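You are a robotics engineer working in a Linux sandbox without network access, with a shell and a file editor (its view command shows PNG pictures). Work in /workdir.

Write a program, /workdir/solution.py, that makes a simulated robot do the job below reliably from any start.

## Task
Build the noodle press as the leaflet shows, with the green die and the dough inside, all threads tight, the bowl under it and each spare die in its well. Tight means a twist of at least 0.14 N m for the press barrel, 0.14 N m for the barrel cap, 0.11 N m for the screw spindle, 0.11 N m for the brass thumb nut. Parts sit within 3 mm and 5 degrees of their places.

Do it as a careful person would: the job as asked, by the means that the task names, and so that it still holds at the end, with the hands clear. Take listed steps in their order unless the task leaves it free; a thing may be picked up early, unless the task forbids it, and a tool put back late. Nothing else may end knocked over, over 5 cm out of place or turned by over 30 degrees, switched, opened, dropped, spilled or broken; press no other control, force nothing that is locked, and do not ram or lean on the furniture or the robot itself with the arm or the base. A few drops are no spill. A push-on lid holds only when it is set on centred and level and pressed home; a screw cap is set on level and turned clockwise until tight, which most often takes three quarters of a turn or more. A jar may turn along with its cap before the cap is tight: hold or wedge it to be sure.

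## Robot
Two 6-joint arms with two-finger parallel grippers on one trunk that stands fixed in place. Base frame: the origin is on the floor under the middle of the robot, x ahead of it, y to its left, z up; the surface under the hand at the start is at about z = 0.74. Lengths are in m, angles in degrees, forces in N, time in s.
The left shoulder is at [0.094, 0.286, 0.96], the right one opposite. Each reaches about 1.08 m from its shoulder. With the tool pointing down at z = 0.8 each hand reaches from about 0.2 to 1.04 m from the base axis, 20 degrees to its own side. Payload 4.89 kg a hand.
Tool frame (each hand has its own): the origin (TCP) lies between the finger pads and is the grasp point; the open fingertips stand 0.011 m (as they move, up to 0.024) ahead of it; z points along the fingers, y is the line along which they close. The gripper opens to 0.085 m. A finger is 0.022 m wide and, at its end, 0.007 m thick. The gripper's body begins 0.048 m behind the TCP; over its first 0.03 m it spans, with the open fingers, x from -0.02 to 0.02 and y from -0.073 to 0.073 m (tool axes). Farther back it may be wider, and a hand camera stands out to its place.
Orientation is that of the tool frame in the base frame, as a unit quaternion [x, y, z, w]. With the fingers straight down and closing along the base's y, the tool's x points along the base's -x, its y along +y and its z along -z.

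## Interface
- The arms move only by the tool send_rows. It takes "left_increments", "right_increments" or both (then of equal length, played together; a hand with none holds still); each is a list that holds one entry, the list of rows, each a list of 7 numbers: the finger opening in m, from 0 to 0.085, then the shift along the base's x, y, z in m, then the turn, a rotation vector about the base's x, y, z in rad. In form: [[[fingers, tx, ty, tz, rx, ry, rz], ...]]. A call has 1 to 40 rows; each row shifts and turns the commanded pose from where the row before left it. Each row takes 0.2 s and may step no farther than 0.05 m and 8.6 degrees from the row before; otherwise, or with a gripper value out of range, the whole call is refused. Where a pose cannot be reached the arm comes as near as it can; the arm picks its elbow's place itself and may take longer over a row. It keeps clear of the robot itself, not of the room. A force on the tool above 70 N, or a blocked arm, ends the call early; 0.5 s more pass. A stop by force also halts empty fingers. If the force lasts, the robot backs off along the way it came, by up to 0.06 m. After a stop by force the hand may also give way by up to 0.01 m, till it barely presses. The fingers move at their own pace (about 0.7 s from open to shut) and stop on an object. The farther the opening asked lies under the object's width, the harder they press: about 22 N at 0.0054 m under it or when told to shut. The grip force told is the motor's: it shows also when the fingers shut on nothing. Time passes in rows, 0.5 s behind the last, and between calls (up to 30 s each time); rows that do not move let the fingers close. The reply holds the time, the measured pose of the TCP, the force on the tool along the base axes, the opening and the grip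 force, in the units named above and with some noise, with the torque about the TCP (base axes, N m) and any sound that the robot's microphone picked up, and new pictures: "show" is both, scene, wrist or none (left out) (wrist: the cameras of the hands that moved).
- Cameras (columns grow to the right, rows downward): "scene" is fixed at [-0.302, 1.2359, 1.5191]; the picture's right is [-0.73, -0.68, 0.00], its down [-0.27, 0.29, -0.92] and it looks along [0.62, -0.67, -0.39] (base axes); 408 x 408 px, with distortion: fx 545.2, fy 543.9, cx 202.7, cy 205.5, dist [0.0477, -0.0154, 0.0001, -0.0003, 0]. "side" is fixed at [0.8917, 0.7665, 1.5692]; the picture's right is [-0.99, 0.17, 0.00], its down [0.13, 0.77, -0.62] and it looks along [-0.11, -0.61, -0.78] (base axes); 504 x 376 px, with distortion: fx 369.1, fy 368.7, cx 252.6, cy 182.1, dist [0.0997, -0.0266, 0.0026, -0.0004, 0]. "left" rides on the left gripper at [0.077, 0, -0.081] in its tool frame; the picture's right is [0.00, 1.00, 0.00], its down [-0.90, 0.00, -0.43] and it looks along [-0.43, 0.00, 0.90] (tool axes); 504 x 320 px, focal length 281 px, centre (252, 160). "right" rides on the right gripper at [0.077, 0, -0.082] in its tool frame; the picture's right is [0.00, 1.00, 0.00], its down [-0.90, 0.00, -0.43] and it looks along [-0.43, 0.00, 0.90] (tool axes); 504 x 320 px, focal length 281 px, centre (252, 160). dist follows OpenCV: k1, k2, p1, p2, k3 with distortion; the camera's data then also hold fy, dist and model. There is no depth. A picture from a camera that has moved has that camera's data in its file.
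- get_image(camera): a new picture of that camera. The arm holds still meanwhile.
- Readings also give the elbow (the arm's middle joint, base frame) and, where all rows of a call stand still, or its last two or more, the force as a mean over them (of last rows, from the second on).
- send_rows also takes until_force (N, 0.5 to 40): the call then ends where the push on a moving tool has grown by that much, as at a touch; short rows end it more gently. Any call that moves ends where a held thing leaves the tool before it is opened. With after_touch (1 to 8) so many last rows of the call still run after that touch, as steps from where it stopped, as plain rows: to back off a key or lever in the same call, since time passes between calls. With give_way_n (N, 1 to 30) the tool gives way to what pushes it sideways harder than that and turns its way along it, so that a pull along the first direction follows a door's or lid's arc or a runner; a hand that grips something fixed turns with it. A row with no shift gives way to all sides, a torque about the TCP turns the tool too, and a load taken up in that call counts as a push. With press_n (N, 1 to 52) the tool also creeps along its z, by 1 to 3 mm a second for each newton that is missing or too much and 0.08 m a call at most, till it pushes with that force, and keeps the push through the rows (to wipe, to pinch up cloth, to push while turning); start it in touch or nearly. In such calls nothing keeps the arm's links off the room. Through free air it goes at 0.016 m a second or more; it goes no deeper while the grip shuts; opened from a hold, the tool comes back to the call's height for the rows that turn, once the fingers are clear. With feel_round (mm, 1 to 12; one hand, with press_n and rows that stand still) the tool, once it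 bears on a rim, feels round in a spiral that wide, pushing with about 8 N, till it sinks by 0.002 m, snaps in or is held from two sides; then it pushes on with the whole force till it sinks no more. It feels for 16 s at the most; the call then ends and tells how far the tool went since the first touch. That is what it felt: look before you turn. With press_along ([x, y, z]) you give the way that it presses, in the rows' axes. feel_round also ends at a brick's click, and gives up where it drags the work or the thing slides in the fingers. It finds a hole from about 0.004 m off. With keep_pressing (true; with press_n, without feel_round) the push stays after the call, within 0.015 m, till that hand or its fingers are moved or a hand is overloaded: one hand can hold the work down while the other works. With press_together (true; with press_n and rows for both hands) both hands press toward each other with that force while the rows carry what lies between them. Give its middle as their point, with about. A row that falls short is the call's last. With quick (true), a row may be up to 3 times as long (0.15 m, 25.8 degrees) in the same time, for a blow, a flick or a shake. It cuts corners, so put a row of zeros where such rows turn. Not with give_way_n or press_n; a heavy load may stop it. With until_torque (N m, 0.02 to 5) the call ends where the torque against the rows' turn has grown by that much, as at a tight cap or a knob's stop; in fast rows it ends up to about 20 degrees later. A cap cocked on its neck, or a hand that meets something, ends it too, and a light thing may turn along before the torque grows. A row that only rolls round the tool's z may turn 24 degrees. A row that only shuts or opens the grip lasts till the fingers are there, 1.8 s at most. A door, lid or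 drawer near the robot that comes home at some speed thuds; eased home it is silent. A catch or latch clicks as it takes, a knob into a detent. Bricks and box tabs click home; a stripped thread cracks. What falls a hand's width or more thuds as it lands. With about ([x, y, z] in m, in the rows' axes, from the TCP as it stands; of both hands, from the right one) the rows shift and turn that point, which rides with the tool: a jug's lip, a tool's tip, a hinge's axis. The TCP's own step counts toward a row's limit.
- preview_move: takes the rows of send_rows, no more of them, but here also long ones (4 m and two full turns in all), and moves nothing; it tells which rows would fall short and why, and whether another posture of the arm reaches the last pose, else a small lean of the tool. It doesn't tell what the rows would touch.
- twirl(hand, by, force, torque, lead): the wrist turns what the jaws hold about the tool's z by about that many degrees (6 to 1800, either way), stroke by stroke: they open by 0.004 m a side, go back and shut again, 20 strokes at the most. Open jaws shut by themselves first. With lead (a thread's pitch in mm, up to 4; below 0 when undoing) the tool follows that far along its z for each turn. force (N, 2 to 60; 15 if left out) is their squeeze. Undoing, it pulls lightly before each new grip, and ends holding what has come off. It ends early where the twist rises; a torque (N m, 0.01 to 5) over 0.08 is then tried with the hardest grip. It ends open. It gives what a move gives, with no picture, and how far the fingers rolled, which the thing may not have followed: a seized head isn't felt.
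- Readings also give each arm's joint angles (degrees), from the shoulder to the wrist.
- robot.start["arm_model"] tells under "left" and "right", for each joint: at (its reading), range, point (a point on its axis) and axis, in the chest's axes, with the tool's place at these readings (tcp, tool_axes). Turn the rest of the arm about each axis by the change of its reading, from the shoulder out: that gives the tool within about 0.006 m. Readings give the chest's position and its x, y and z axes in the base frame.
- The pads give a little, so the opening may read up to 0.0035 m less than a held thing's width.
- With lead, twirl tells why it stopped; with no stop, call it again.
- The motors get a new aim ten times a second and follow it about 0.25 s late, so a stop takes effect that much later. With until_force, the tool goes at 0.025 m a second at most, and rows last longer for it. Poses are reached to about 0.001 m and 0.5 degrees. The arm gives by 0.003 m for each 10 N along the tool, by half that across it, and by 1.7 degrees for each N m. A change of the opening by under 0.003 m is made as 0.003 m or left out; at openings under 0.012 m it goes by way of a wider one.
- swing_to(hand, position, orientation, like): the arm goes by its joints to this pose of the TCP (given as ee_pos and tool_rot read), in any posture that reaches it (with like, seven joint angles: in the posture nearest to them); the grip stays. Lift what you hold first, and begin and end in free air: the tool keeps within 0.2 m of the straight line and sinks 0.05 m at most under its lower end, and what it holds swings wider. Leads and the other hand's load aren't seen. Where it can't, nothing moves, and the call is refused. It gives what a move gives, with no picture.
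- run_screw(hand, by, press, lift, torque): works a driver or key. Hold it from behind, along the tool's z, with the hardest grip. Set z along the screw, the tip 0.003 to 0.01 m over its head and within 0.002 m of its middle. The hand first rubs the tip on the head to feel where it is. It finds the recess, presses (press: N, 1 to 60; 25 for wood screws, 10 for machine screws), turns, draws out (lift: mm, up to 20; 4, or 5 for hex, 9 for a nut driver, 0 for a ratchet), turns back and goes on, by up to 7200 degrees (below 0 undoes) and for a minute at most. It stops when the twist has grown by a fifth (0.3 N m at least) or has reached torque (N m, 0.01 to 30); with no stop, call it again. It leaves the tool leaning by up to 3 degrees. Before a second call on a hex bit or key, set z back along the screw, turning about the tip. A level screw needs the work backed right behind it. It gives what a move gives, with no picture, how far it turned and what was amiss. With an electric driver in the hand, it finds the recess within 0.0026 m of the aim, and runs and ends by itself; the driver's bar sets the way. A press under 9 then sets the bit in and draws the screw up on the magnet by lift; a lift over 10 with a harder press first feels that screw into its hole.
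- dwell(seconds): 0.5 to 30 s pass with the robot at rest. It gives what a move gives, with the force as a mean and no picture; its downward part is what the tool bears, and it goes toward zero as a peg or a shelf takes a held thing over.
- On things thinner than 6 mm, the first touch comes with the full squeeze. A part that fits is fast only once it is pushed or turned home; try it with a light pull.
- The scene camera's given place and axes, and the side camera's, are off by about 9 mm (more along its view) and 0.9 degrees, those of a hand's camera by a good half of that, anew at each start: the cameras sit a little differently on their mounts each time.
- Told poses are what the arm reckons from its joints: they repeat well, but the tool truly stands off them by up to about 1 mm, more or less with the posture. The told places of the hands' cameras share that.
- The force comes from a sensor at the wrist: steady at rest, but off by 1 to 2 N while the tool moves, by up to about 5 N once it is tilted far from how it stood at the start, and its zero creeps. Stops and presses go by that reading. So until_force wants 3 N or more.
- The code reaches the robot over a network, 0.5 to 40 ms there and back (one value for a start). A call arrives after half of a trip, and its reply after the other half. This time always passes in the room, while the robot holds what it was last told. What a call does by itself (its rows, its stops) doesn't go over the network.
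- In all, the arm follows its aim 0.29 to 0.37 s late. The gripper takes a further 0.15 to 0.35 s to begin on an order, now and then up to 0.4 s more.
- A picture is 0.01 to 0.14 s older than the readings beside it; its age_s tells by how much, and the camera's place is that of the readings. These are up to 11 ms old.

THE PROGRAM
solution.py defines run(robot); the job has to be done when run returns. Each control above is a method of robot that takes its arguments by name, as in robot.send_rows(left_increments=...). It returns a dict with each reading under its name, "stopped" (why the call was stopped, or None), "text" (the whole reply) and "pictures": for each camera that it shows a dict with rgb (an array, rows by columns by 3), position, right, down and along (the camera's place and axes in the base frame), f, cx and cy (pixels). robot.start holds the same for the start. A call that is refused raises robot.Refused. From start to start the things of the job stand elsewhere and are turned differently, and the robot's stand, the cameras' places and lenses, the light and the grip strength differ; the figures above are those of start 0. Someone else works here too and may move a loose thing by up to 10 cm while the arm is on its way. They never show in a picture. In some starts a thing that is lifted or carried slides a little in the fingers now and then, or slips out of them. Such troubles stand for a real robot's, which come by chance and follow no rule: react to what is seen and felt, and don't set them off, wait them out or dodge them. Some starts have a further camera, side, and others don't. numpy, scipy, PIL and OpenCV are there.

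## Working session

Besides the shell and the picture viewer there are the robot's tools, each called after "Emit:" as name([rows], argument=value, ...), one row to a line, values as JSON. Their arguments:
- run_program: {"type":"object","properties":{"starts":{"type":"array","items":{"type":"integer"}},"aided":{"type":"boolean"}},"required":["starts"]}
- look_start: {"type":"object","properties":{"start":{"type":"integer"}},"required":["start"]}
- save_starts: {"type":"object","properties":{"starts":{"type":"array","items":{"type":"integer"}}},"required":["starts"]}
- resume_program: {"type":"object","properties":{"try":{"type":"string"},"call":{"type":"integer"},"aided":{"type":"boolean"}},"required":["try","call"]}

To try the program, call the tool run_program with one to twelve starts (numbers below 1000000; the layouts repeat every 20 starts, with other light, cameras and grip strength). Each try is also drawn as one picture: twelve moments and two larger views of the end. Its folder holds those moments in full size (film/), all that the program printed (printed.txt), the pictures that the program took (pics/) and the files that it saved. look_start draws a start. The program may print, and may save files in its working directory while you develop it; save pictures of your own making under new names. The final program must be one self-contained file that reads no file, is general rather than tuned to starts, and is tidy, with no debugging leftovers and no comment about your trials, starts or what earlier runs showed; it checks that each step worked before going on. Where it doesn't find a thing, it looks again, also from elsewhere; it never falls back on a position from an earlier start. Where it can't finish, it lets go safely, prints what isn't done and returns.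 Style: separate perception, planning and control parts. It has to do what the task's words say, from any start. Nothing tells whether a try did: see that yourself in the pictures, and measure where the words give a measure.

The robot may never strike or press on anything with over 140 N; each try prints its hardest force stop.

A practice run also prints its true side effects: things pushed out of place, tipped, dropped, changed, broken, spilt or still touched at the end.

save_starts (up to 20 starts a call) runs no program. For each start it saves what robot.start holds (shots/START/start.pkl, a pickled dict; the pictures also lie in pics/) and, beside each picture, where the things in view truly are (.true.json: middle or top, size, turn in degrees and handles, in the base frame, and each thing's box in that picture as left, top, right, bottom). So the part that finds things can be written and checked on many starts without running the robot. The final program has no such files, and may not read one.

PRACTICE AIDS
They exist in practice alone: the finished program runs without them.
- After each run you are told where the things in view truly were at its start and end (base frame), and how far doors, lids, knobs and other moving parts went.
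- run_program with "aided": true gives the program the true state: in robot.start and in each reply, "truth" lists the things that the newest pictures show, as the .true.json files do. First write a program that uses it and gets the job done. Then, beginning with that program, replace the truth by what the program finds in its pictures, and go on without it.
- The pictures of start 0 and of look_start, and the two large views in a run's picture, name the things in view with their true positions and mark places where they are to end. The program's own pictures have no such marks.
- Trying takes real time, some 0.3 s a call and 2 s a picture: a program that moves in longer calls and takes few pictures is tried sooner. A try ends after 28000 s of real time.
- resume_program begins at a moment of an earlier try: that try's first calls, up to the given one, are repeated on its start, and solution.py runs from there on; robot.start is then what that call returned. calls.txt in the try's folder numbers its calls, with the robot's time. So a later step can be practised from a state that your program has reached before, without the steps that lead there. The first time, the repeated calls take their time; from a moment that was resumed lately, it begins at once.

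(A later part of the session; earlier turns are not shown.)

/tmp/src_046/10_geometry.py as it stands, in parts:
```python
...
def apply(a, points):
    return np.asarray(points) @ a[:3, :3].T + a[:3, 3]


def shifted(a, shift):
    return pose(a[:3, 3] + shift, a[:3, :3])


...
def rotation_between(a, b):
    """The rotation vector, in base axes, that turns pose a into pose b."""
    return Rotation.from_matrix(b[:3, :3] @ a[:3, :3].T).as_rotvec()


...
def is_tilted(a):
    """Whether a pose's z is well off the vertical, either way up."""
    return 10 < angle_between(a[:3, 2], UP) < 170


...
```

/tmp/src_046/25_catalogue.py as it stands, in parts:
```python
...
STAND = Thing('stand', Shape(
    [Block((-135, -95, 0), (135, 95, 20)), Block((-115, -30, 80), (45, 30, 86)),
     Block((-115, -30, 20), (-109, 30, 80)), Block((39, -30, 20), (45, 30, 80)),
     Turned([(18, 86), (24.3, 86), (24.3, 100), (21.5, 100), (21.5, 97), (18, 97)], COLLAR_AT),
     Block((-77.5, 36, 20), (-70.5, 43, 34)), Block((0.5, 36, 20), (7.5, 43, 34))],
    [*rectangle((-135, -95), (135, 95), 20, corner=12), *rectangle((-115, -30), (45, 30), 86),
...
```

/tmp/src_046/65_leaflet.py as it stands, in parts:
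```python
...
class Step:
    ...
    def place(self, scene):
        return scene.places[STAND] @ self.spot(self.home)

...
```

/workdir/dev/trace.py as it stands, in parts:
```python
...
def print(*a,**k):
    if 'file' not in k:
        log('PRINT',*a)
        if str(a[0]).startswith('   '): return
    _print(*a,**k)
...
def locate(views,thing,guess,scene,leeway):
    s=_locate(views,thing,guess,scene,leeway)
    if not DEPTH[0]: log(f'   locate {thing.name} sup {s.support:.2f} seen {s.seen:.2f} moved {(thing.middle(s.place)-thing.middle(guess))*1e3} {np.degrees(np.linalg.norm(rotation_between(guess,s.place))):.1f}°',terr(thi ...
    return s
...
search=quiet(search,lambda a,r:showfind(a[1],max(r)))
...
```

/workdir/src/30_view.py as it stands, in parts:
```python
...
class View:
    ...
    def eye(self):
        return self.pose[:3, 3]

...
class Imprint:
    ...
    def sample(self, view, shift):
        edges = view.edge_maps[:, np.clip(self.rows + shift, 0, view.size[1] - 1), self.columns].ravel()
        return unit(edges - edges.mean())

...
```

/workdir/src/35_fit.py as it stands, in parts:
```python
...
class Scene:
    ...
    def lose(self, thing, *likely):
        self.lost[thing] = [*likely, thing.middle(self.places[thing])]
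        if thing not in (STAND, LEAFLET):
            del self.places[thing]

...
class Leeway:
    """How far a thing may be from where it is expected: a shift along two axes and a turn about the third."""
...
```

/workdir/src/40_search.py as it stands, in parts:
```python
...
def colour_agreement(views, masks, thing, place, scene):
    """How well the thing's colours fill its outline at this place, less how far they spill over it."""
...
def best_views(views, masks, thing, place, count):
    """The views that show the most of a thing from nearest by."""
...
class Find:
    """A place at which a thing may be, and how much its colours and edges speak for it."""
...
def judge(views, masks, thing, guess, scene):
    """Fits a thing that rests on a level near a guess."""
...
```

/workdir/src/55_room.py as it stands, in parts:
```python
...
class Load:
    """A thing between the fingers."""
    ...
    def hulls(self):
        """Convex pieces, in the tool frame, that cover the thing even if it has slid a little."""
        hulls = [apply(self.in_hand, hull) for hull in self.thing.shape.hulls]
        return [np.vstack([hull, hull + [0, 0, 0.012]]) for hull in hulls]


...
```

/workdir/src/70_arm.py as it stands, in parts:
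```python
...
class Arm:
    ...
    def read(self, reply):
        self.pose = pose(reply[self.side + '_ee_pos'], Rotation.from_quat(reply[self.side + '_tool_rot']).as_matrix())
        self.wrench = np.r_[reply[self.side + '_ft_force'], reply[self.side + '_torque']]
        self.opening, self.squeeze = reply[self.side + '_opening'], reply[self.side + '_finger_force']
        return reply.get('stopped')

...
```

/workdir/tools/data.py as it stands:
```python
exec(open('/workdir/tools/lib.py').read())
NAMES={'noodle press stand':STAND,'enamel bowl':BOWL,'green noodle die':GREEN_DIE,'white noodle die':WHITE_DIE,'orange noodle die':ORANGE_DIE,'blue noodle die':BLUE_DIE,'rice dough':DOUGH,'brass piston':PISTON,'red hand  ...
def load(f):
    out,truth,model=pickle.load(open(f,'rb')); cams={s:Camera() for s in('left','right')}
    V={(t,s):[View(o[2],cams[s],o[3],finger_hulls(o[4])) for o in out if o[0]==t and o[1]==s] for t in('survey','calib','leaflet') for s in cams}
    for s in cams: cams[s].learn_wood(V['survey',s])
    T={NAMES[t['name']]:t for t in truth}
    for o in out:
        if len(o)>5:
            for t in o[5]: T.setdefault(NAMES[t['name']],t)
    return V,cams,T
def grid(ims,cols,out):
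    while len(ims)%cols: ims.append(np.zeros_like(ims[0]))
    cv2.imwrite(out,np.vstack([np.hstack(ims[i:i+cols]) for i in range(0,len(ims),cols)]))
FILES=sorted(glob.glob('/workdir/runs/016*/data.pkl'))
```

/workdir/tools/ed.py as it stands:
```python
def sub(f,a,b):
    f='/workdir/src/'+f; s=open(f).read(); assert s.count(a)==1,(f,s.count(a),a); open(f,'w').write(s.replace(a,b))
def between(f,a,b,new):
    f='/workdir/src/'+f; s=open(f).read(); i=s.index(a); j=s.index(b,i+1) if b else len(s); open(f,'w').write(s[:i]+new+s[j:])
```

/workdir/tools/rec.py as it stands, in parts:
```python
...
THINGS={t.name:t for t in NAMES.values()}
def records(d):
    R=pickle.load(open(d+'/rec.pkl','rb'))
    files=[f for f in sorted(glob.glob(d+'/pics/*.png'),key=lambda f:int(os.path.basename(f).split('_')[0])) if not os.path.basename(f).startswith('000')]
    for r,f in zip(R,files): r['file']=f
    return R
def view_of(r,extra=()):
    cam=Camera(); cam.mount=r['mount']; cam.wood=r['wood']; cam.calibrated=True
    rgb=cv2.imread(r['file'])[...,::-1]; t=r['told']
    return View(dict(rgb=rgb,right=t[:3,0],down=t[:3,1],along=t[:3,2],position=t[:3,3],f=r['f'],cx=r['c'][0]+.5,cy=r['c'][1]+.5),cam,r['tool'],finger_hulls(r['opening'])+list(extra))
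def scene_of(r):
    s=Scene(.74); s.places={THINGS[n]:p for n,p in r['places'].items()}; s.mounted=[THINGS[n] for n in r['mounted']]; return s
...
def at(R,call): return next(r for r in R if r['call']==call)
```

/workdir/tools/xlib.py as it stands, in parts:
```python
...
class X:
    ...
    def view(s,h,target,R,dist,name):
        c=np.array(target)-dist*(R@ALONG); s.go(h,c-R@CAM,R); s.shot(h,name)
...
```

```bash
cd /workdir; cat > /tmp/t1.py <<'EOF'
exec(open('/workdir/tools/rec.py').read())
R=records('runs/046_start215')
top=next(r['top'] for r in R if r['top'] is not None)
def v(r):
    extra=[]
    if r['load']:
        extra=Load(THINGS[r['load'][0]],r['load'][1],None,None).hulls()
    return view_of(r,extra)
for calls in ([267],[267,271],[351],[351,355],[359]):
    rs=[at(R,c) for c in calls]; s=scene_of(rs[-1]); s.top=top; s.lose(STAND)
    f=max(search([v(r) for r in rs],STAND,s,('upright',)))
    print(calls,round(f.score,2),f.place[:3,3], rs[-1]['load'] and rs[-1]['load'][0])
ims=[]
for c in (267,271,351,355):
    r=at(R,c); im=cv2.imread(r['file']); vv=v(r); im[vv.free==0]//=2; ims.append(im)
grid(ims,2,'view/a.png')
EOF
python3 /tmp/t1.py
```

```text
[267] 0.63 [0.809 0.013 0.74 ] barrel
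[267, 271] 0.57 [0.809 0.013 0.74 ] barrel
[351] 0.61 [0.809 0.013 0.74 ] barrel
[351, 355] 0.57 [0.809 0.012 0.74 ] barrel
[359] 0.65 [0.809 0.013 0.74 ] None
```

View /workdir/view/a.png

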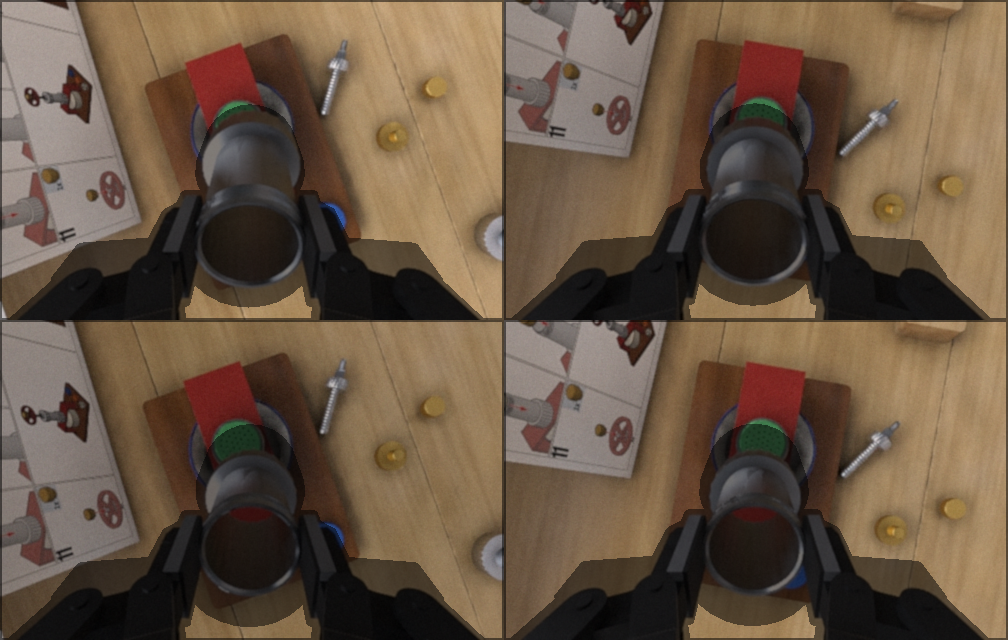

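```bash
cd /workdir; cat > /tmp/t2.py <<'EOF'
exec(open('/workdir/tools/rec.py').read())
import random; random.seed(int(sys.argv[1]))
dirs=[d for d in sorted(glob.glob('runs/0[34]*')) if os.path.exists(d+'/rec.pkl') and not d.split('/')[1].startswith(('038','039','040','041','042','043','044','045'))]
random.shuffle(dirs); t0=time.time()
for d in dirs:
    if time.time()-t0>270: break
    R=records(d); top=next((r['top'] for r in R if r.get('top') is not None),None)
    if top is None: continue
    C=[r for r in R[31:] if r.get('calibrated') and 'stand' in r['truth'] and 'file' in r and 'stand' in r['places']]
    for r in random.sample(C,min(5,len(C))):
        extra=Load(THINGS[r['load'][0]],r['load'][1],None,None).hulls() if r['load'] else []
        s=scene_of(r); s.top=top; s.lose(STAND); v=view_of(r,extra)
        f=max(search([v],STAND,s,('upright',)))
        if f.place is None: continue
        t=r['truth']['stand']; e=np.linalg.norm((apply(f.place,[0,0,STAND.height/2])-t['centre'])[:2])*1e3
        dy=np.degrees(np.linalg.norm(rotation_between(f.place,r['places']['stand'])))
        print(d[5:],r['call'],f'{f.score:.2f} err {e:.1f} dyaw {dy:.1f} h {v.eye[2]-.74:.2f}',r['load'] and r['load'][0],flush=True)
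EOF
(python3 /tmp/t2.py 1 > /tmp/t2a.txt 2>&1 &); python3 /tmp/t2.py 2 > /tmp/t2b.txt 2>&1; sleep 20; cat /tmp/t2a.txt /tmp/t2b.txt > /tmp/t2.txt; wc -l /tmp/t2.txt; awk '$3>=0.4' /tmp/t2.txt | wc -l; awk '$3>=0.3 && ($5>3 || $7>2)' /tmp/t2.txt
```

```text
142 /tmp/t2.txt
82
031_start160 385 0.37 err 69.2 dyaw 179.9 h 0.39 thumb nut
032_start175 285 0.36 err 7.2 dyaw 0.0 h 0.35 None
030_start159 445 0.66 err 1.0 dyaw 29.7 h 0.36 None
030_start159 377 0.64 err 0.6 dyaw 6.2 h 0.30 None
031_start162 415 0.34 err 64.9 dyaw 179.8 h 0.43 None
031_start162 415 0.34 err 64.9 dyaw 179.8 h 0.43 None
030_start159 455 0.68 err 0.2 dyaw 29.6 h 0.35 None
031_start159 269 0.41 err 69.6 dyaw 179.9 h 0.36 spindle
031_start152 326 0.49 err 68.9 dyaw 179.9 h 0.44 None
046_start213 379 0.30 err 4.5 dyaw 0.3 h 0.37 spindle
030_start158 370 0.70 err 0.7 dyaw 116.1 h 0.37 None
030_start154 354 0.37 err 69.8 dyaw 179.9 h 0.39 thumb nut
030_start150 149 0.46 err 3.2 dyaw 1.3 h 0.28 None
032_start172 98 0.32 err 18.2 dyaw 9.4 h 0.15 dough
032_start175 285 0.36 err 7.2 dyaw 0.0 h 0.35 None
```

```bash
cd /workdir; cat > /tmp/e4.py <<'EOF'
exec(open('/workdir/tools/ed.py').read())
between('40_search.py', 'def judge(', 'def search(', '''def judge(views, masks, thing, guess, scene):
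    """Fits a thing that rests on a level near a guess. The stand, once measured, can only have been shifted."""
    calibrated = all(view.camera.calibrated for view in views)
    measured = thing is STAND and calibrated
    views, masks = best_views(views, masks, thing, guess, 3 if calibrated else 1)
    if not views or (measured and guess[:3, 0] @ scene.places[STAND][:3, 0] < 0):
        return Find(0.0, guess)
    turning = 45 if thing.period == 90 else 12 if thing.period or is_tilted(guess) else 0
    leeway = Leeway(max(0.009, 0.16 * thing.shape.radius), turning, lift=0.0005 if calibrated else 0.012)
    sighting = locate(views, thing, guess, scene, leeway)
    colour = colour_agreement(views, masks, thing, sighting.place, scene)
    return Find(sighting.support * max(colour, 0) * min(1.0, sighting.seen / (0.25 if measured else 0.5)),
                sighting.place)


''')
EOF
python3 /tmp/e4.py; python3 /tmp/t1.py; python3 build.py dev/trace.py
```

```text
[267] 0.63 [0.809 0.013 0.74 ] barrel
[267, 271] 0.57 [0.809 0.013 0.74 ] barrel
[351] 0.61 [0.809 0.013 0.74 ] barrel
[351, 355] 0.57 [0.809 0.012 0.74 ] barrel
[359] 0.65 [0.809 0.013 0.74 ] None
```

```bash
cd /workdir; python3 - <<'EOF'
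exec(open('/workdir/tools/ed.py').read())
sub('40_search.py', 'The stand, once measured, can only have been shifted."""', 'Once measured, the stand is not tried the other way round."""')
EOF
python3 build.py dev/trace.py
```

```text
(no output)
```

Emit:
run_program(starts=[215,218,219,220,221,222,223,224,225,226,227,229], aided=true)

```text
start 215: the program ran to its end; ended at 3008 s after 1098 calls; force stops 0; side effects: np wheel on the floor; picture: runs/047_start215/film.png
truly, at the start (base frame, m): noodle press stand middle [0.81, 0.012, 0.79], turned 90.0 degrees; enamel bowl middle [0.664, 0.235, 0.762], turned -93.0 degrees; green noodle die middle [0.822, -0.376, 0.746], turned 149.0 degrees; white noodle die middle [0.503, 0.008, 0.746], turned 170.0 degrees; orange noodle die middle [0.767, -0.249, 0.746], turned 82.0 degrees; blue noodle die middle [0.6, -0.145, 0.746], turned 164.0 degrees; rice dough middle [0.704, 0.381, 0.761], turned 151.0 degrees; brass piston middle [0.633, 0.042, 0.754], turned 74.0 degrees; red hand wheel middle [0.609, -0.448, 0.746], turned 151.0 degrees; press barrel middle [0.884, 0.202, 0.767], turned -160.0 degrees; barrel cap middle [0.547, 0.205, 0.754], turned 156.0 degrees; screw spindle middle [0.677, -0.052, 0.752], turned -6.0 degrees; brass thumb nut middle [0.565, 0.002, 0.749], turned -50.0 degrees; spindle holder middle [0.635, -0.24, 0.755], turned -90.0 degrees; green saucer middle [0.77, 0.3, 0.743], turned -90.0 degrees
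truly, at the end (base frame, m): noodle press stand middle [0.81, 0.012, 0.79], turned 90.0 degrees; enamel bowl middle [0.808, -0.023, 0.782], turned -88.0 degrees; green noodle die middle [0.809, -0.023, 0.843], turned 149.0 degrees; white noodle die middle [0.87, 0.109, 0.762], turned -146.0 degrees; orange noodle die middle [0.811, 0.11, 0.762], turned 157.0 degrees; blue noodle die middle [0.75, 0.11, 0.762], turned 178.0 degrees; rice dough middle [0.808, -0.024, 0.87], turned 149.0 degrees; brass piston middle [0.809, -0.023, 0.905], turned 66.0 degrees; red hand wheel middle [1.116, -0.68, 0.006], turned -42.0 degrees; press barrel middle [0.809, -0.023, 0.875], turned 75.0 degrees; barrel cap middle [0.809, -0.023, 0.923], turned -115.0 degrees; screw spindle middle [0.809, -0.023, 0.967], turned 76.0 degrees; brass thumb nut middle [0.565, 0.002, 0.749], turned -50.0 degrees
Trouble: the blue die left the fingers
Trouble: the fingers missed the bowl
Trouble: the wheel left the fingers
Trouble: the wheel is nowhere to be seen
Trouble: the wheel is nowhere to be seen
Trouble: the wheel is nowhere to be seen
Trouble: the wheel is nowhere to be seen
Trouble: the wheel is nowhere to be seen
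Trouble: the wheel is nowhere to be seen
Trouble: the wheel is nowhere to be seen
Trouble: the wheel is nowhere to be seen
Trouble: the wheel is nowhere to be seen
Trouble: the wheel is nowhere to be seen
Trouble: the wheel is nowhere to be seen
Giving up: the trouble persists
Not done: wheel, thumb nut
calls 1098 s 2036

start 218: the program ran to its end; ended at 1640 s after 557 calls; force stops 0; side effects: none; picture: runs/047_start218/film.png
truly, at the start (base frame, m): noodle press stand middle [0.761, -0.069, 0.79], turned 90.0 degrees; enamel bowl middle [0.445, 0.168, 0.762], turned -177.0 degrees; green noodle die middle [0.722, -0.327, 0.746], turned -97.0 degrees; white noodle die middle [0.735, -0.497, 0.746], turned 166.0 degrees; orange noodle die middle [0.846, -0.328, 0.746], turned -16.0 degrees; blue noodle die middle [0.601, -0.207, 0.746], turned -61.0 degrees; rice dough middle [0.617, 0.145, 0.761], turned 142.0 degrees; brass piston middle [0.95, 0.146, 0.754], turned -76.0 degrees; red hand wheel middle [0.541, -0.532, 0.746], turned -4.0 degrees; press barrel middle [0.977, 0.025, 0.767], turned 115.0 degrees; barrel cap middle [0.542, 0.015, 0.754], turned -73.0 degrees; screw spindle middle [0.521, -0.329, 0.752], turned 142.0 degrees; brass thumb nut middle [0.611, -0.069, 0.749], turned 67.0 degrees; green saucer middle [0.77, 0.2, 0.743], turned -90.0 degrees; spindle holder middle [0.635, -0.34, 0.755], turned -90.0 degrees
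truly, at the end (base frame, m): noodle press stand middle [0.761, -0.069, 0.79], turned 90.0 degrees; enamel bowl middle [0.759, -0.104, 0.782], turned -176.0 degrees; green noodle die middle [0.76, -0.104, 0.843], turned -99.0 degrees; white noodle die middle [0.821, 0.03, 0.762], turned -165.0 degrees; orange noodle die middle [0.761, 0.03, 0.762], turned 44.0 degrees; blue noodle die middle [0.7, 0.03, 0.762], turned -91.0 degrees; rice dough middle [0.761, -0.103, 0.87], turned 138.0 degrees; brass piston middle [0.761, -0.104, 0.905], turned -67.0 degrees; red hand wheel middle [0.761, -0.104, 0.994], turned 106.0 degrees; press barrel middle [0.761, -0.104, 0.875], turned 92.0 degrees; barrel cap middle [0.761, -0.104, 0.923], turned 14.0 degrees; screw spindle middle [0.761, -0.104, 0.967], turned -75.0 degrees; brass thumb nut middle [0.761, -0.104, 1.009], turned -123.0 degrees
Trouble: the dough is not fast in its place
Trouble: the dough is nowhere to be seen
Trouble: the piston left the fingers
Trouble: the piston left the fingers
Trouble: the thumb nut slid in the fingers
The noodle press is built.
calls 557 s 1503

start 219: the program ran to its end; ended at 1230 s after 408 calls; force stops 0; side effects: none; picture: runs/047_start219/film.png
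truly, at the start (base frame, m): noodle press stand middle [0.742, -0.017, 0.79], turned -93.0 degrees; enamel bowl middle [0.506, -0.035, 0.762], turned 164.0 degrees; green noodle die middle [0.582, -0.158, 0.746], turned 164.0 degrees; white noodle die middle [0.738, -0.216, 0.746], turned -141.0 degrees; orange noodle die middle [0.826, -0.237, 0.746], turned 121.0 degrees; blue noodle die middle [0.509, -0.155, 0.746], turned -178.0 degrees; rice dough middle [0.852, 0.278, 0.761], turned 122.0 degrees; brass piston middle [0.495, 0.283, 0.754], turned 11.0 degrees; red hand wheel middle [0.569, -0.368, 0.746], turned 180.0 degrees; press barrel middle [0.58, 0.426, 0.767], turned 149.0 degrees; barrel cap middle [0.581, 0.112, 0.754], turned 161.0 degrees; screw spindle middle [0.475, -0.249, 0.752], turned -167.0 degrees; brass thumb nut middle [0.745, -0.349, 0.749], turned -79.0 degrees; spindle holder middle [0.585, -0.24, 0.755], turned -90.0 degrees; green saucer middle [0.72, 0.3, 0.743], turned -90.0 degrees
truly, at the end (base frame, m): noodle press stand middle [0.742, -0.017, 0.79], turned -93.0 degrees; enamel bowl middle [0.745, 0.018, 0.782], turned 103.0 degrees; green noodle die middle [0.744, 0.018, 0.843], turned 161.0 degrees; white noodle die middle [0.677, -0.111, 0.762], turned -145.0 degrees; orange noodle die middle [0.737, -0.114, 0.762], turned 178.0 degrees; blue noodle die middle [0.796, -0.117, 0.762], turned 118.0 degrees; rice dough middle [0.744, 0.019, 0.87], turned -40.0 degrees; brass piston middle [0.745, 0.018, 0.905], turned 13.0 degrees; red hand wheel middle [0.744, 0.018, 0.994], turned -77.0 degrees; press barrel middle [0.744, 0.018, 0.875], turned 102.0 degrees; barrel cap middle [0.744, 0.018, 0.923], turned -112.0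 degrees; screw spindle middle [0.744, 0.018, 0.967], turned -78.0 degrees; brass thumb nut middle [0.744, 0.018, 1.009], turned 6.0 degrees
Trouble: the dough left the fingers
The noodle press is built.
calls 408 s 1190

start 220: the program ran to its end; ended at 1428 s after 449 calls; force stops 0; side effects: none; picture: runs/047_start220/film.png
truly, at the start (base frame, m): noodle press stand middle [0.796, 0.075, 0.79], turned -93.0 degrees; enamel bowl middle [0.629, 0.3, 0.762], turned 79.0 degrees; green noodle die middle [0.876, -0.244, 0.746], turned -134.0 degrees; white noodle die middle [0.888, -0.166, 0.746], turned -67.0 degrees; orange noodle die middle [0.794, -0.318, 0.746], turned 126.0 degrees; blue noodle die middle [0.584, -0.095, 0.746], turned 77.0 degrees; rice dough middle [0.892, 0.263, 0.761], turned 29.0 degrees; brass piston middle [0.954, 0.395, 0.754], turned 16.0 degrees; red hand wheel middle [0.61, -0.263, 0.746], turned -163.0 degrees; press barrel middle [0.984, 0.213, 0.767], turned 138.0 degrees; barrel cap middle [0.756, 0.519, 0.754], turned 171.0 degrees; screw spindle middle [0.829, -0.416, 0.752], turned -52.0 degrees; brass thumb nut middle [0.594, 0.075, 0.749], turned 170.0 degrees; spindle holder middle [0.685, -0.14, 0.755], turned -90.0 degrees; green saucer middle [0.82, 0.4, 0.743], turned -90.0 degrees
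truly, at the end (base frame, m): noodle press stand middle [0.796, 0.075, 0.79], turned -94.0 degrees; enamel bowl middle [0.799, 0.109, 0.782], turned 113.0 degrees; green noodle die middle [0.798, 0.11, 0.843], turned 60.0 degrees; white noodle die middle [0.73, -0.019, 0.762], turned -71.0 degrees; orange noodle die middle [0.789, -0.024, 0.762], turned -164.0 degrees; blue noodle die middle [0.848, -0.028, 0.762], turned 43.0 degrees; rice dough middle [0.799, 0.11, 0.87], turned 21.0 degrees; brass piston middle [0.798, 0.109, 0.905], turned 10.0 degrees; red hand wheel middle [0.798, 0.109, 0.994], turned -19.0 degrees; press barrel middle [0.798, 0.11, 0.875], turned 81.0 degrees; barrel cap middle [0.798, 0.11, 0.923], turned -126.0 degrees; screw spindle middle [0.798, 0.11, 0.967], turned 70.0 degrees; brass thumb nut middle [0.798, 0.11, 1.009], turned -73.0 degrees
Trouble: the bowl left the fingers
Trouble: the green die left the fingers
Trouble: the green die slid in the fingers
Trouble: the piston left the fingers
Trouble: the thumb nut left the fingers
The noodle press is built.
calls 449 s 1279

start 221: the program ran to its end; ended at 1099 s after 347 calls; force stops 0; side effects: none; picture: runs/047_start221/film.png
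truly, at the start (base frame, m): noodle press stand middle [0.675, 0.06, 0.79], turned -88.0 degrees; enamel bowl middle [0.469, 0.354, 0.762], turned -32.0 degrees; green noodle die middle [0.85, 0.006, 0.746], turned 102.0 degrees; white noodle die middle [0.467, 0.045, 0.746], turned 79.0 degrees; orange noodle die middle [0.477, -0.068, 0.746], turned 121.0 degrees; blue noodle die middle [0.618, -0.228, 0.746], turned -34.0 degrees; rice dough middle [0.801, 0.236, 0.761], turned -177.0 degrees; brass piston middle [0.513, 0.116, 0.754], turned 2.0 degrees; red hand wheel middle [0.489, -0.37, 0.746], turned -1.0 degrees; press barrel middle [0.82, 0.339, 0.767], turned -147.0 degrees; barrel cap middle [0.377, 0.076, 0.754], turned -69.0 degrees; screw spindle middle [0.342, -0.126, 0.752], turned 101.0 degrees; brass thumb nut middle [0.675, -0.328, 0.749], turned 18.0 degrees; spindle holder middle [0.535, -0.19, 0.755], turned -90.0 degrees; green saucer middle [0.67, 0.35, 0.743], turned -90.0 degrees; leaflet middle [0.925, -0.269, 0.873], turned -99.0 degrees
truly, at the end (base frame, m): noodle press stand middle [0.675, 0.06, 0.79], turned -89.0 degrees; enamel bowl middle [0.675, 0.095, 0.782], turned -19.0 degrees; green noodle die middle [0.674, 0.095, 0.843], turned 106.0 degrees; white noodle die middle [0.618, -0.039, 0.762], turned 125.0 degrees; orange noodle die middle [0.678, -0.038, 0.762], turned 152.0 degrees; blue noodle die middle [0.737, -0.037, 0.762], turned -33.0 degrees; rice dough middle [0.675, 0.095, 0.87], turned -179.0 degrees; brass piston middle [0.675, 0.095, 0.905], turned 1.0 degrees; red hand wheel middle [0.674, 0.095, 0.994], turned 123.0 degrees; press barrel middle [0.674, 0.095, 0.875], turned 152.0 degrees; barrel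 cap middle [0.674, 0.095, 0.923], turned 19.0 degrees; screw spindle middle [0.674, 0.095, 0.967], turned 118.0 degrees; brass thumb nut middle [0.674, 0.095, 1.009], turned 106.0 degrees
The noodle press is built.
calls 347 s 1006

start 222: the program ran to its end; ended at 1391 s after 428 calls; force stops 0; side effects: none; picture: runs/047_start222/film.png
truly, at the start (base frame, m): noodle press stand middle [0.834, 0.029, 0.79], turned -91.0 degrees; enamel bowl middle [0.695, 0.422, 0.762], turned 3.0 degrees; green noodle die middle [0.831, -0.162, 0.746], turned 155.0 degrees; white noodle die middle [0.663, -0.088, 0.746], turned -147.0 degrees; orange noodle die middle [0.812, -0.272, 0.746], turned -112.0 degrees; blue noodle die middle [0.763, -0.392, 0.746], turned -149.0 degrees; rice dough middle [1.01, 0.155, 0.761], turned -169.0 degrees; brass piston middle [0.87, 0.238, 0.754], turned 57.0 degrees; red hand wheel middle [0.661, -0.294, 0.746], turned 102.0 degrees; press barrel middle [0.574, 0.139, 0.767], turned 136.0 degrees; barrel cap middle [0.821, 0.488, 0.754], turned 55.0 degrees; screw spindle middle [0.641, -0.413, 0.752], turned -20.0 degrees; brass thumb nut middle [0.905, -0.192, 0.749], turned 145.0 degrees; spindle holder middle [0.685, -0.19, 0.755], turned -90.0 degrees; leaflet middle [1.056, -0.12, 0.873], turned -91.0 degrees
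truly, at the end (base frame, m): noodle press stand middle [0.826, 0.033, 0.79], turned -92.0 degrees; enamel bowl middle [0.828, 0.069, 0.782], turned -59.0 degrees; green noodle die middle [0.827, 0.067, 0.843], turned 156.0 degrees; white noodle die middle [0.762, -0.063, 0.762], turned -149.0 degrees; orange noodle die middle [0.823, -0.064, 0.762], turned -54.0 degrees; blue noodle die middle [0.883, -0.067, 0.762], turned -151.0 degrees; rice dough middle [0.827, 0.068, 0.87], turned -171.0 degrees; brass piston middle [0.828, 0.068, 0.905], turned 51.0 degrees; red hand wheel middle [0.827, 0.068, 0.994], turned -17.0 degrees; press barrel middle [0.827, 0.068, 0.875], turned 74.0 degrees; barrel cap middle [0.827, 0.068, 0.923], turned 142.0 degrees; screw spindle middle [0.827, 0.068, 0.967], turned 73.0 degrees; brass thumb nut middle [0.827, 0.068, 1.009], turned -123.0 degrees
The noodle press is built.
calls 428 s 1222

start 223: the program ran to its end; ended at 1163 s after 372 calls; force stops 0; side effects: none; picture: runs/047_start223/film.png
truly, at the start (base frame, m): noodle press stand middle [0.669, -0.092, 0.79], turned -91.0 degrees; enamel bowl middle [0.338, 0.084, 0.762], turned -38.0 degrees; green noodle die middle [0.77, -0.452, 0.746], turned 59.0 degrees; white noodle die middle [0.486, -0.216, 0.746], turned 88.0 degrees; orange noodle die middle [0.862, -0.013, 0.746], turned 1.0 degrees; blue noodle die middle [0.687, -0.434, 0.746], turned 133.0 degrees; rice dough middle [0.588, 0.216, 0.761], turned -52.0 degrees; brass piston middle [0.466, 0.334, 0.754], turned -1.0 degrees; red hand wheel middle [0.389, -0.466, 0.746], turned -179.0 degrees; press barrel middle [0.751, 0.144, 0.767], turned 99.0 degrees; barrel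 cap middle [0.499, -0.109, 0.754], turned 4.0 degrees; screw spindle middle [0.349, -0.208, 0.752], turned -156.0 degrees; brass thumb nut middle [0.707, -0.288, 0.749], turned -51.0 degrees; spindle holder middle [0.535, -0.29, 0.755], turned -90.0 degrees; green saucer middle [0.67, 0.25, 0.743], turned -90.0 degrees
truly, at the end (base frame, m): noodle press stand middle [0.668, -0.092, 0.79], turned -91.0 degrees; enamel bowl middle [0.669, -0.056, 0.782], turned 19.0 degrees; green noodle die middle [0.669, -0.057, 0.843], turned 58.0 degrees; white noodle die middle [0.606, -0.188, 0.762], turned 115.0 degrees; orange noodle die middle [0.666, -0.191, 0.762], turned 47.0 degrees; blue noodle die middle [0.726, -0.192, 0.762], turned 131.0 degrees; rice dough middle [0.668, -0.056, 0.87], turned -52.0 degrees; brass piston middle [0.669, -0.056, 0.905], turned -3.0 degrees; red hand wheel middle [0.668, -0.057, 0.994], turned -75.0 degrees; press barrel middle [0.668, -0.057, 0.875], turned -107.0 degrees; barrel cap middle [0.668, -0.057, 0.923], turned 92.0 degrees; screw spindle middle [0.668, -0.057, 0.967], turned -80.0 degrees; brass thumb nut middle [0.668, -0.057, 1.009], turned 36.0 degrees; spindle holder middle [0.535, -0.29, 0.755], turned -90.0 degrees
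Trouble: the fingers missed the piston
The noodle press is built.
calls 372 s 1097

start 224: the program ran to its end; ended at 1122 s after 342 calls; force stops 0; side effects: none; picture: runs/047_start224/film.png
truly, at the start (base frame, m): noodle press stand middle [0.717, -0.123, 0.79], turned 179.0 degrees; enamel bowl middle [0.485, 0.18, 0.762], turned 75.0 degrees; green noodle die middle [0.828, -0.39, 0.746], turned -63.0 degrees; white noodle die middle [0.716, -0.425, 0.746], turned 127.0 degrees; orange noodle die middle [0.63, -0.456, 0.746], turned -177.0 degrees; blue noodle die middle [0.522, -0.066, 0.746], turned -37.0 degrees; rice dough middle [0.49, 0.297, 0.761], turned -136.0 degrees; brass piston middle [0.708, 0.328, 0.754], turned -120.0 degrees; red hand wheel middle [0.438, -0.236, 0.746], turned -14.0 degrees; press barrel middle [0.785, 0.094, 0.767], turned -104.0 degrees; barrel cap middle [0.567, 0.047, 0.754], turned 57.0 degrees; screw spindle middle [0.766, -0.3, 0.752], turned -78.0 degrees; brass thumb nut middle [0.662, -0.319, 0.749], turned -30.0 degrees; spindle holder middle [0.585, -0.29, 0.755], turned -90.0 degrees; green saucer middle [0.72, 0.25, 0.743], turned -90.0 degrees; leaflet middle [0.989, -0.321, 0.873], turned -91.0 degrees
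truly, at the end (base frame, m): noodle press stand middle [0.717, -0.123, 0.79], turned 179.0 degrees; enamel bowl middle [0.752, -0.126, 0.782], turned 72.0 degrees; green noodle die middle [0.753, -0.123, 0.843], turned -66.0 degrees; white noodle die middle [0.621, -0.062, 0.762], turned 125.0 degrees; orange noodle die middle [0.619, -0.122, 0.762], turned -178.0 degrees; blue noodle die middle [0.617, -0.182, 0.762], turned -37.0 degrees; rice dough middle [0.753, -0.124, 0.87], turned -135.0 degrees; brass piston middle [0.753, -0.125, 0.905], turned -122.0 degrees; red hand wheel middle [0.752, -0.124, 0.994], turned 71.0 degrees; press barrel middle [0.752, -0.124, 0.875], turned -107.0 degrees; barrel cap middle [0.752, -0.124, 0.923], turned 131.0 degrees; screw spindle middle [0.752, -0.124, 0.967], turned 71.0 degrees; brass thumb nut middle [0.752, -0.124, 1.009], turned 56.0 degrees
The noodle press is built.
calls 342 s 1068

start 225: the program ran to its end; ended at 1212 s after 391 calls; force stops 0; side effects: none; picture: runs/047_start225/film.png
truly, at the start (base frame, m): noodle press stand middle [0.762, 0.089, 0.79], turned -91.0 degrees; enamel bowl middle [0.522, 0.167, 0.762], turned -105.0 degrees; green noodle die middle [0.462, -0.242, 0.746], turned -166.0 degrees; white noodle die middle [0.869, -0.199, 0.746], turned 22.0 degrees; orange noodle die middle [0.781, -0.272, 0.746], turned -23.0 degrees; blue noodle die middle [0.681, -0.424, 0.746], turned -55.0 degrees; rice dough middle [0.926, 0.065, 0.761], turned -113.0 degrees; brass piston middle [0.694, 0.35, 0.754], turned -13.0 degrees; red hand wheel middle [0.567, 0.007, 0.746], turned -20.0 degrees; press barrel middle [0.78, 0.456, 0.767], turned -45.0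 degrees; barrel cap middle [0.928, 0.251, 0.754], turned 18.0 degrees; screw spindle middle [0.792, -0.113, 0.752], turned -57.0 degrees; brass thumb nut middle [0.781, -0.2, 0.749], turned 15.0 degrees; spindle holder middle [0.635, -0.19, 0.755], turned -90.0 degrees; green saucer middle [0.77, 0.35, 0.743], turned -90.0 degrees
truly, at the end (base frame, m): noodle press stand middle [0.776, 0.161, 0.79], turned -91.0 degrees; enamel bowl middle [0.778, 0.196, 0.782], turned -65.0 degrees; green noodle die middle [0.777, 0.196, 0.843], turned -167.0 degrees; white noodle die middle [0.715, 0.064, 0.762], turned 10.0 degrees; orange noodle die middle [0.775, 0.063, 0.762], turned 51.0 degrees; blue noodle die middle [0.834, 0.062, 0.762], turned -55.0 degrees; rice dough middle [0.778, 0.196, 0.87], turned -118.0 degrees; brass piston middle [0.778, 0.196, 0.905], turned -16.0 degrees; red hand wheel middle [0.777, 0.196, 0.994], turned 89.0 degrees; press barrel middle [0.777, 0.196, 0.875], turned -78.0 degrees; barrel cap middle [0.777, 0.196, 0.923], turned 106.0 degrees; screw spindle middle [0.777, 0.196, 0.967], turned 89.0 degrees; brass thumb nut middle [0.777, 0.196, 1.009], turned 104.0 degrees
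The noodle press is built.
calls 391 s 1164

start 226: the program ran to its end; ended at 1203 s after 394 calls; force stops 0; side effects: np dough broken; picture: runs/047_start226/film.png
truly, at the start (base frame, m): noodle press stand middle [0.723, -0.017, 0.79], turned -89.0 degrees; enamel bowl middle [0.609, 0.193, 0.762], turned -89.0 degrees; green noodle die middle [0.891, 0.001, 0.746], turned -117.0 degrees; white noodle die middle [0.838, -0.221, 0.746], turned -112.0 degrees; orange noodle die middle [0.71, -0.218, 0.746], turned 143.0 degrees; blue noodle die middle [0.551, 0.047, 0.746], turned -30.0 degrees; rice dough middle [0.466, 0.095, 0.761], turned -69.0 degrees; brass piston middle [0.589, 0.317, 0.754], turned -157.0 degrees; red hand wheel middle [0.49, -0.392, 0.746], turned 63.0 degrees; press barrel middle [0.871, 0.172, 0.767], turned -94.0 degrees; barrel cap middle [0.422, 0.194, 0.754], turned -168.0 degrees; screw spindle middle [0.468, -0.151, 0.752], turned -67.0 degrees; brass thumb nut middle [0.572, -0.129, 0.749], turned 37.0 degrees; spindle holder middle [0.585, -0.24, 0.755], turned -90.0 degrees; green saucer middle [0.72, 0.3, 0.743], turned -90.0 degrees; leaflet middle [0.991, -0.279, 0.873], turned -92.0 degrees
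truly, at the end (base frame, m): noodle press stand middle [0.722, -0.016, 0.79], turned -90.0 degrees; enamel bowl middle [0.722, 0.02, 0.782], turned -41.0 degrees; green noodle die middle [0.722, 0.019, 0.843], turned -116.0 degrees; white noodle die middle [0.663, -0.115, 0.762], turned -113.0 degrees; orange noodle die middle [0.723, -0.115, 0.762], turned -155.0 degrees; blue noodle die middle [0.784, -0.114, 0.762], turned -74.0 degrees; rice dough middle [0.723, 0.019, 0.87], turned -69.0 degrees; brass piston middle [0.722, 0.019, 0.905], turned -163.0 degrees; red hand wheel middle [0.722, 0.019, 0.994], turned 106.0 degrees; press barrel middle [0.722, 0.019, 0.875], turned -90.0 degrees; barrel cap middle [0.722, 0.019, 0.923], turned -80.0 degrees; screw spindle middle [0.722, 0.019, 0.967], turned -76.0 degrees; brass thumb nut middle [0.722, 0.019, 1.009], turned 127.0 degrees
The noodle press is built.
calls 394 s 1194

start 227: the program ran to its end; ended at 1387 s after 438 calls; force stops 0; side effects: none; picture: runs/047_start227/film.png
truly, at the start (base frame, m): noodle press stand middle [0.697, -0.061, 0.79], turned 14.0 degrees; enamel bowl middle [0.562, 0.152, 0.762], turned -89.0 degrees; green noodle die middle [0.773, -0.375, 0.746], turned -51.0 degrees; white noodle die middle [0.531, -0.229, 0.746], turned -17.0 degrees; orange noodle die middle [0.431, -0.222, 0.746], turned -138.0 degrees; blue noodle die middle [0.731, -0.277, 0.746], turned -44.0 degrees; rice dough middle [1.004, 0.098, 0.761], turned 97.0 degrees; brass piston middle [0.453, 0.082, 0.754], turned -141.0 degrees; red hand wheel middle [0.597, -0.442, 0.746], turned 179.0 degrees; press barrel middle [0.905, 0.36, 0.767], turned 5.0 degrees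; barrel cap middle [0.53, 0.329, 0.754], turned -108.0 degrees; screw spindle middle [0.834, -0.285, 0.752], turned 146.0 degrees; brass thumb nut middle [0.706, -0.373, 0.749], turned -81.0 degrees; spindle holder middle [0.635, -0.29, 0.755], turned -90.0 degrees; green saucer middle [0.77, 0.25, 0.743], turned -90.0 degrees; leaflet middle [1.021, -0.217, 0.873], turned -88.0 degrees
truly, at the end (base frame, m): noodle press stand middle [0.697, -0.062, 0.79], turned 13.0 degrees; enamel bowl middle [0.662, -0.069, 0.782], turned -87.0 degrees; green noodle die middle [0.663, -0.07, 0.843], turned -53.0 degrees; white noodle die middle [0.805, -0.098, 0.762], turned -18.0 degrees; orange noodle die middle [0.792, -0.04, 0.762], turned -139.0 degrees; blue noodle die middle [0.778, 0.019, 0.762], turned -45.0 degrees; rice dough middle [0.663, -0.069, 0.87], turned 93.0 degrees; brass piston middle [0.662, -0.07, 0.905], turned -138.0 degrees; red hand wheel middle [0.663, -0.07, 0.994], turned 103.0 degrees; press barrel middle [0.663, -0.07, 0.875], turned 99.0 degrees; barrel cap middle [0.663, -0.07, 0.923], turned -15.0 degrees; screw spindle middle [0.663, -0.07, 0.967], turned -77.0 degrees; brass thumb nut middle [0.663, -0.07, 1.009], turned 0.0 degrees
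Trouble: the wheel left the fingers
The noodle press is built.
calls 438 s 1334

start 229: the program ran to its end; ended at 1220 s after 387 calls; force stops 0; side effects: none; picture: runs/047_start229/film.png
truly, at the start (base frame, m): noodle press stand middle [0.787, -0.122, 0.79], turned -91.0 degrees; enamel bowl middle [0.67, 0.22, 0.762], turned -90.0 degrees; green noodle die middle [0.702, -0.336, 0.746], turned -109.0 degrees; white noodle die middle [0.624, -0.315, 0.746], turned -101.0 degrees; orange noodle die middle [0.854, -0.35, 0.746], turned 85.0 degrees; blue noodle die middle [0.574, 0.032, 0.746], turned 90.0 degrees; rice dough middle [0.641, 0.037, 0.761], turned 17.0 degrees; brass piston middle [0.552, 0.304, 0.754], turned -173.0 degrees; red hand wheel middle [0.625, -0.457, 0.746], turned 55.0 degrees; press barrel middle [0.958, 0.085, 0.767], turned 145.0 degrees; barrel cap middle [0.552, 0.185, 0.754], turned 105.0 degrees; screw spindle middle [0.575, -0.112, 0.752], turned -28.0 degrees; brass thumb nut middle [0.648, -0.072, 0.749], turned 79.0 degrees; spindle holder middle [0.635, -0.24, 0.755], turned -90.0 degrees; green saucer middle [0.77, 0.3, 0.743], turned -90.0 degrees
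truly, at the end (base frame, m): noodle press stand middle [0.787, -0.122, 0.79], turned -91.0 degrees; enamel bowl middle [0.788, -0.087, 0.782], turned -134.0 degrees; green noodle die middle [0.787, -0.087, 0.843], turned -110.0 degrees; white noodle die middle [0.724, -0.219, 0.762], turned -102.0 degrees; orange noodle die middle [0.784, -0.219, 0.762], turned 143.0 degrees; blue noodle die middle [0.844, -0.221, 0.762], turned 41.0 degrees; rice dough middle [0.787, -0.087, 0.87], turned 16.0 degrees; brass piston middle [0.787, -0.087, 0.905], turned -170.0 degrees; red hand wheel middle [0.787, -0.087, 0.994], turned 165.0 degrees; press barrel middle [0.787, -0.087, 0.875], turned 119.0 degrees; barrel cap middle [0.787, -0.087, 0.923], turned -168.0 degrees; screw spindle middle [0.787, -0.087, 0.967], turned 71.0 degrees; brass thumb nut middle [0.787, -0.087, 1.009], turned 165.0 degrees
Trouble: the blue die slid in the fingers
Trouble: the left arm has no clear way
The noodle press is built.
calls 387 s 1174
```

```bash
cd /workdir; cat runs/047_start226/printed.txt | tail -5; awk '/>> do dough/,/>> do piston/' runs/047_start226/log.txt | cut -c1-220
```

```text
The noodle press is built.
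calls 394 s 1194
[199] >> do dough t=567
[200] send_rows left {} 14 [465.8  95.  110.2] F [-0.2 -0.6  0.5] open 45.9 0.1 
[200]    miss [-0.2 -0.1 -0.1] 0.2° n1
[201] pic left
[201]    locate dough sup 0.87 seen 1.00 moved [-1.2  0.6  0. ] 0.0° err[-1.1  0.8  0.1] tilt 0/0
[201] >> take dough  t=571
[202] send_rows left {} 5 [464.8  96.9  80.4] F [-0.2 -0.2  0.8] open 45.9 0.2 
[203] send_rows left {} 2 [465.2  95.4  80.6] F [-0.4 -0.2  0.2] open 45.9 0.0 
[203]    miss [ 0.3 -0.4  0.3] 0.3° n2
[204] send_rows left {'until_force': 5.0} 10 [464.4  95.7  49.6] F [ 0.2 -0.6  0.8] open 45.9 0.0 
[205] send_rows left {} 5 [464.3  95.7  49.6] F [ 0.  -0.5  1. ] open 36.7 0.1 
[206] send_rows left {} 5 [464.3  95.7  50.1] F [-0.2 -0.4  0.9] open 33.6 0.0 stopped in row 5 (left hand): the held thing left the tool; the commanded pose is now the measured one
[207] send_rows left {} 5 [464.7  95.5  50.2] F [ 0.  -0.5  0.9] open 33.6 0.1 
[208] send_rows left {} 1 [464.7  95.6  50.2] F [-0.1 -0.6  0.9] open 33.6 0.2 
[209] send_rows left {} 1 [464.7  95.5  50.2] F [-0.2 -0.4  0.9] open 33.6 0.1 
[210] send_rows left {} 1 [464.7  95.6  50.2] F [-0.2 -0.5  0.7] open 33.6 0.0 
[211] send_rows left {} 1 [464.7  95.5  50.2] F [-0.2 -0.3  0.8] open 33.6 0.0 
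[212] send_rows left {} 1 [464.7  95.6  50.2] F [ 0.  -0.5  0.8] open 33.6 0.1 
[213] send_rows left {} 5 [464.7  95.5  50.2] F [ 0.  -0.5  0.8] open 36.4 0.0 
[214] send_rows left {} 5 [464.7  95.6  50.2] F [ 0.  -0.5  0.7] open 33.6 0.0 
[215] send_rows left {} 1 [464.7  95.5  50.2] F [-0.1 -0.5  0.9] open 33.6 0.1 
[216] send_rows left {} 1 [464.7  95.6  50.2] F [ 0.  -0.6  0.7] open 33.6 0.1 
[217] send_rows left {} 1 [464.7  95.6  50.2] F [-0.2 -0.4  0.7] open 33.6 0.0 
[218] send_rows left {} 1 [464.7  95.5  50.2] F [-0.2 -0.7  1. ] open 33.6 0.1 
[219] send_rows left {} 1 [464.7  95.5  50.2] F [-0.1 -0.7  0.9] open 33.6 0.0 
[220] send_rows left {} 5 [464.7  95.5  50.2] F [-0.1 -0.5  0.7] open 36.4 0.0 
[221] send_rows left {} 5 [464.7  95.5  50.2] F [ 0.  -0.7  0.8] open 32.5 0.1 
[222] send_rows left {} 1 [464.7  95.6  50.2] F [-0.1 -0.6  1. ] open 32.5 0.2 
[223] send_rows left {} 1 [464.7  95.6  50.2] F [-0.2 -0.6  1. ] open 32.5 0.1 
[224] send_rows left {} 1 [464.7  95.5  50.2] F [-0.1 -0.8  0.8] open 32.5 0.1 
[225] send_rows left {} 1 [464.7  95.6  50.2] F [ 0.1 -0.5  0.8] open 32.5 0.0 
[226] send_rows left {} 1 [464.7  95.6  50.2] F [-0.1 -0.8  0.9] open 32.5 0.0 
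[227] send_rows left {} 5 [464.7  95.5  50.2] F [ 0.  -0.5  0.7] open 36.4 0.1 
[228] send_rows left {} 5 [464.7  95.6  50.2] F [ 0.  -0.7  0.8] open 32.5 0.0 
[229] send_rows left {} 1 [464.7  95.5  50.2] F [ 0.  -0.5  0.8] open 32.5 0.1 
[230] send_rows left {} 1 [464.7  95.6  50.2] F [-0.2 -0.7  1. ] open 32.5 0.1 
[231] send_rows left {} 1 [464.7  95.5  50.2] F [-0.2 -0.5  1. ] open 32.5 0.0 
[232] send_rows left {} 1 [464.7  95.5  50.2] F [-0.1 -0.5  0.9] open 32.5 0.0 
[233] send_rows left {} 1 [464.7  95.6  50.2] F [-0.2 -0.6  0.8] open 32.5 0.0 
[234] send_rows left {} 5 [464.7  95.5  50.2] F [ 0.  -0.6  1. ] open 35.6 0.1 
[235] send_rows left {} 5 [464.7  95.5  50.2] F [ 0.  -0.8  1.1] open 31.6 0.4 
[236] send_rows left {} 1 [464.7  95.5  50.2] F [ 0.  -0.5  1. ] open 31.6 0.6 
[237] send_rows left {} 1 [464.7  95.6  50.2] F [ 0.  -0.6  1.1] open 31.6 0.3 
[238] send_rows left {} 1 [464.7  95.6  50.2] F [ 0.  -0.6  1.1] open 31.6 0.8 
[239] send_rows left {} 1 [464.7  95.6  50.2] F [ 0.2 -0.5  1.1] open 31.6 1.1 
[240] send_rows left {} 1 [464.7  95.6  50.2] F [ 0.  -0.7  0.9] open 31.6 1.0 
[241] pic left
[242] send_rows left {'until_force': 7.0} 7 [464.6  95.5  70.1] F [ 0.5 -0.6 -0.7] open 31.6 0.9 
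[242] >> hover_over  t=598
[243] send_rows left {} 22 [720.8  18.8 252.9] F [ 0.1 -0.3 -0.4] open 31.6 0.3 
[243]    miss [ 0.5 -0.5  0.2] 0.2° n1
[244] send_rows left {'until_force': 8.0} 2 [720.   19.4 242.8] F [ 0.6 -0.6 -0.1] open 31.6 0.1 
[245] send_rows left {} 2 [720.   19.3 242.9] F [ 0.6 -0.4 -0.2] open 31.6 0.5 
[245]    miss [-0.3 -0.  -0.8] 0.1° n1
[246] pic left
[246]    locate stand sup 0.75 seen 0.60 moved [0.3 0.1 0. ] 0.0° err[-0.8  0.2  0.2] tilt 0/0
[246]    locate thumb nut sup 0.59 seen 1.00 moved [-0.4 -0.4 -0. ] 0.0° err[-0.8 -0.1  0.1] tilt 0/0
[246]    imprint 0 L0 0.69
[247] send_rows left {} 2 [720.3  20.3 243.8] F [ 0.5 -0.8 -0.4] open 31.6 0.2 
[248] send_rows left {} 2 [721.   18.6 244.3] F [ 0.1 -0.6 -0.3] open 31.6 0.8 
[249] send_rows left {} 2 [720.7  20.1 243.5] F [ 0.3 -0.6 -0.1] open 31.6 0.3 
[249]    miss [ 0.1  0.7 -0.2] 0.4° n3
[250] send_rows left {'until_force': 3.0} 26 [720.6  20.  207.6] F [ 0.4 -0.2 -0.3] open 31.6 0.2 
[251] pic left
[251]    locate stand sup 0.75 seen 0.55 moved [0.  0.2 0. ] 0.0° err[-0.8  0.4  0.2] tilt 0/0
[251]    locate thumb nut sup 0.59 seen 1.00 moved [-0.3 -0.1  0. ] 0.0° err[-0.7  0.2  0.1] tilt 0/0
[251] >> let_go  t=612
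[252] send_rows left {} 5 [720.6  20.  207.6] F [ 0.3 -0.2  0.2] open 45.6 0.0 
[253] send_rows left {} 7 [720.7  20.2 267.6] F [ 0.4 -0.7 -0.7] open 45.6 0.1 
[253]    miss [-0.1  0.1  0.1] 0.0° n1
[253] >> sees_home dough t=615
[254] pic left
[254]    locate stand sup 0.77 seen 0.64 moved [-0.2  0.   0. ] 0.0° err[-0.9  0.4  0.2] tilt 0/0
[254]    locate thumb nut sup 0.60 seen 1.00 moved [-0.2 -0.1 -0. ] 0.0° err[-0.6  0.2  0.1] tilt 0/0
[254]    locate dough sup 0.80 seen 0.49 moved [ 1.1 -0.2 -0.9] 0.0° err[-1.2  0.2 -0.7] tilt 0/0
[254] >> do piston t=615
```

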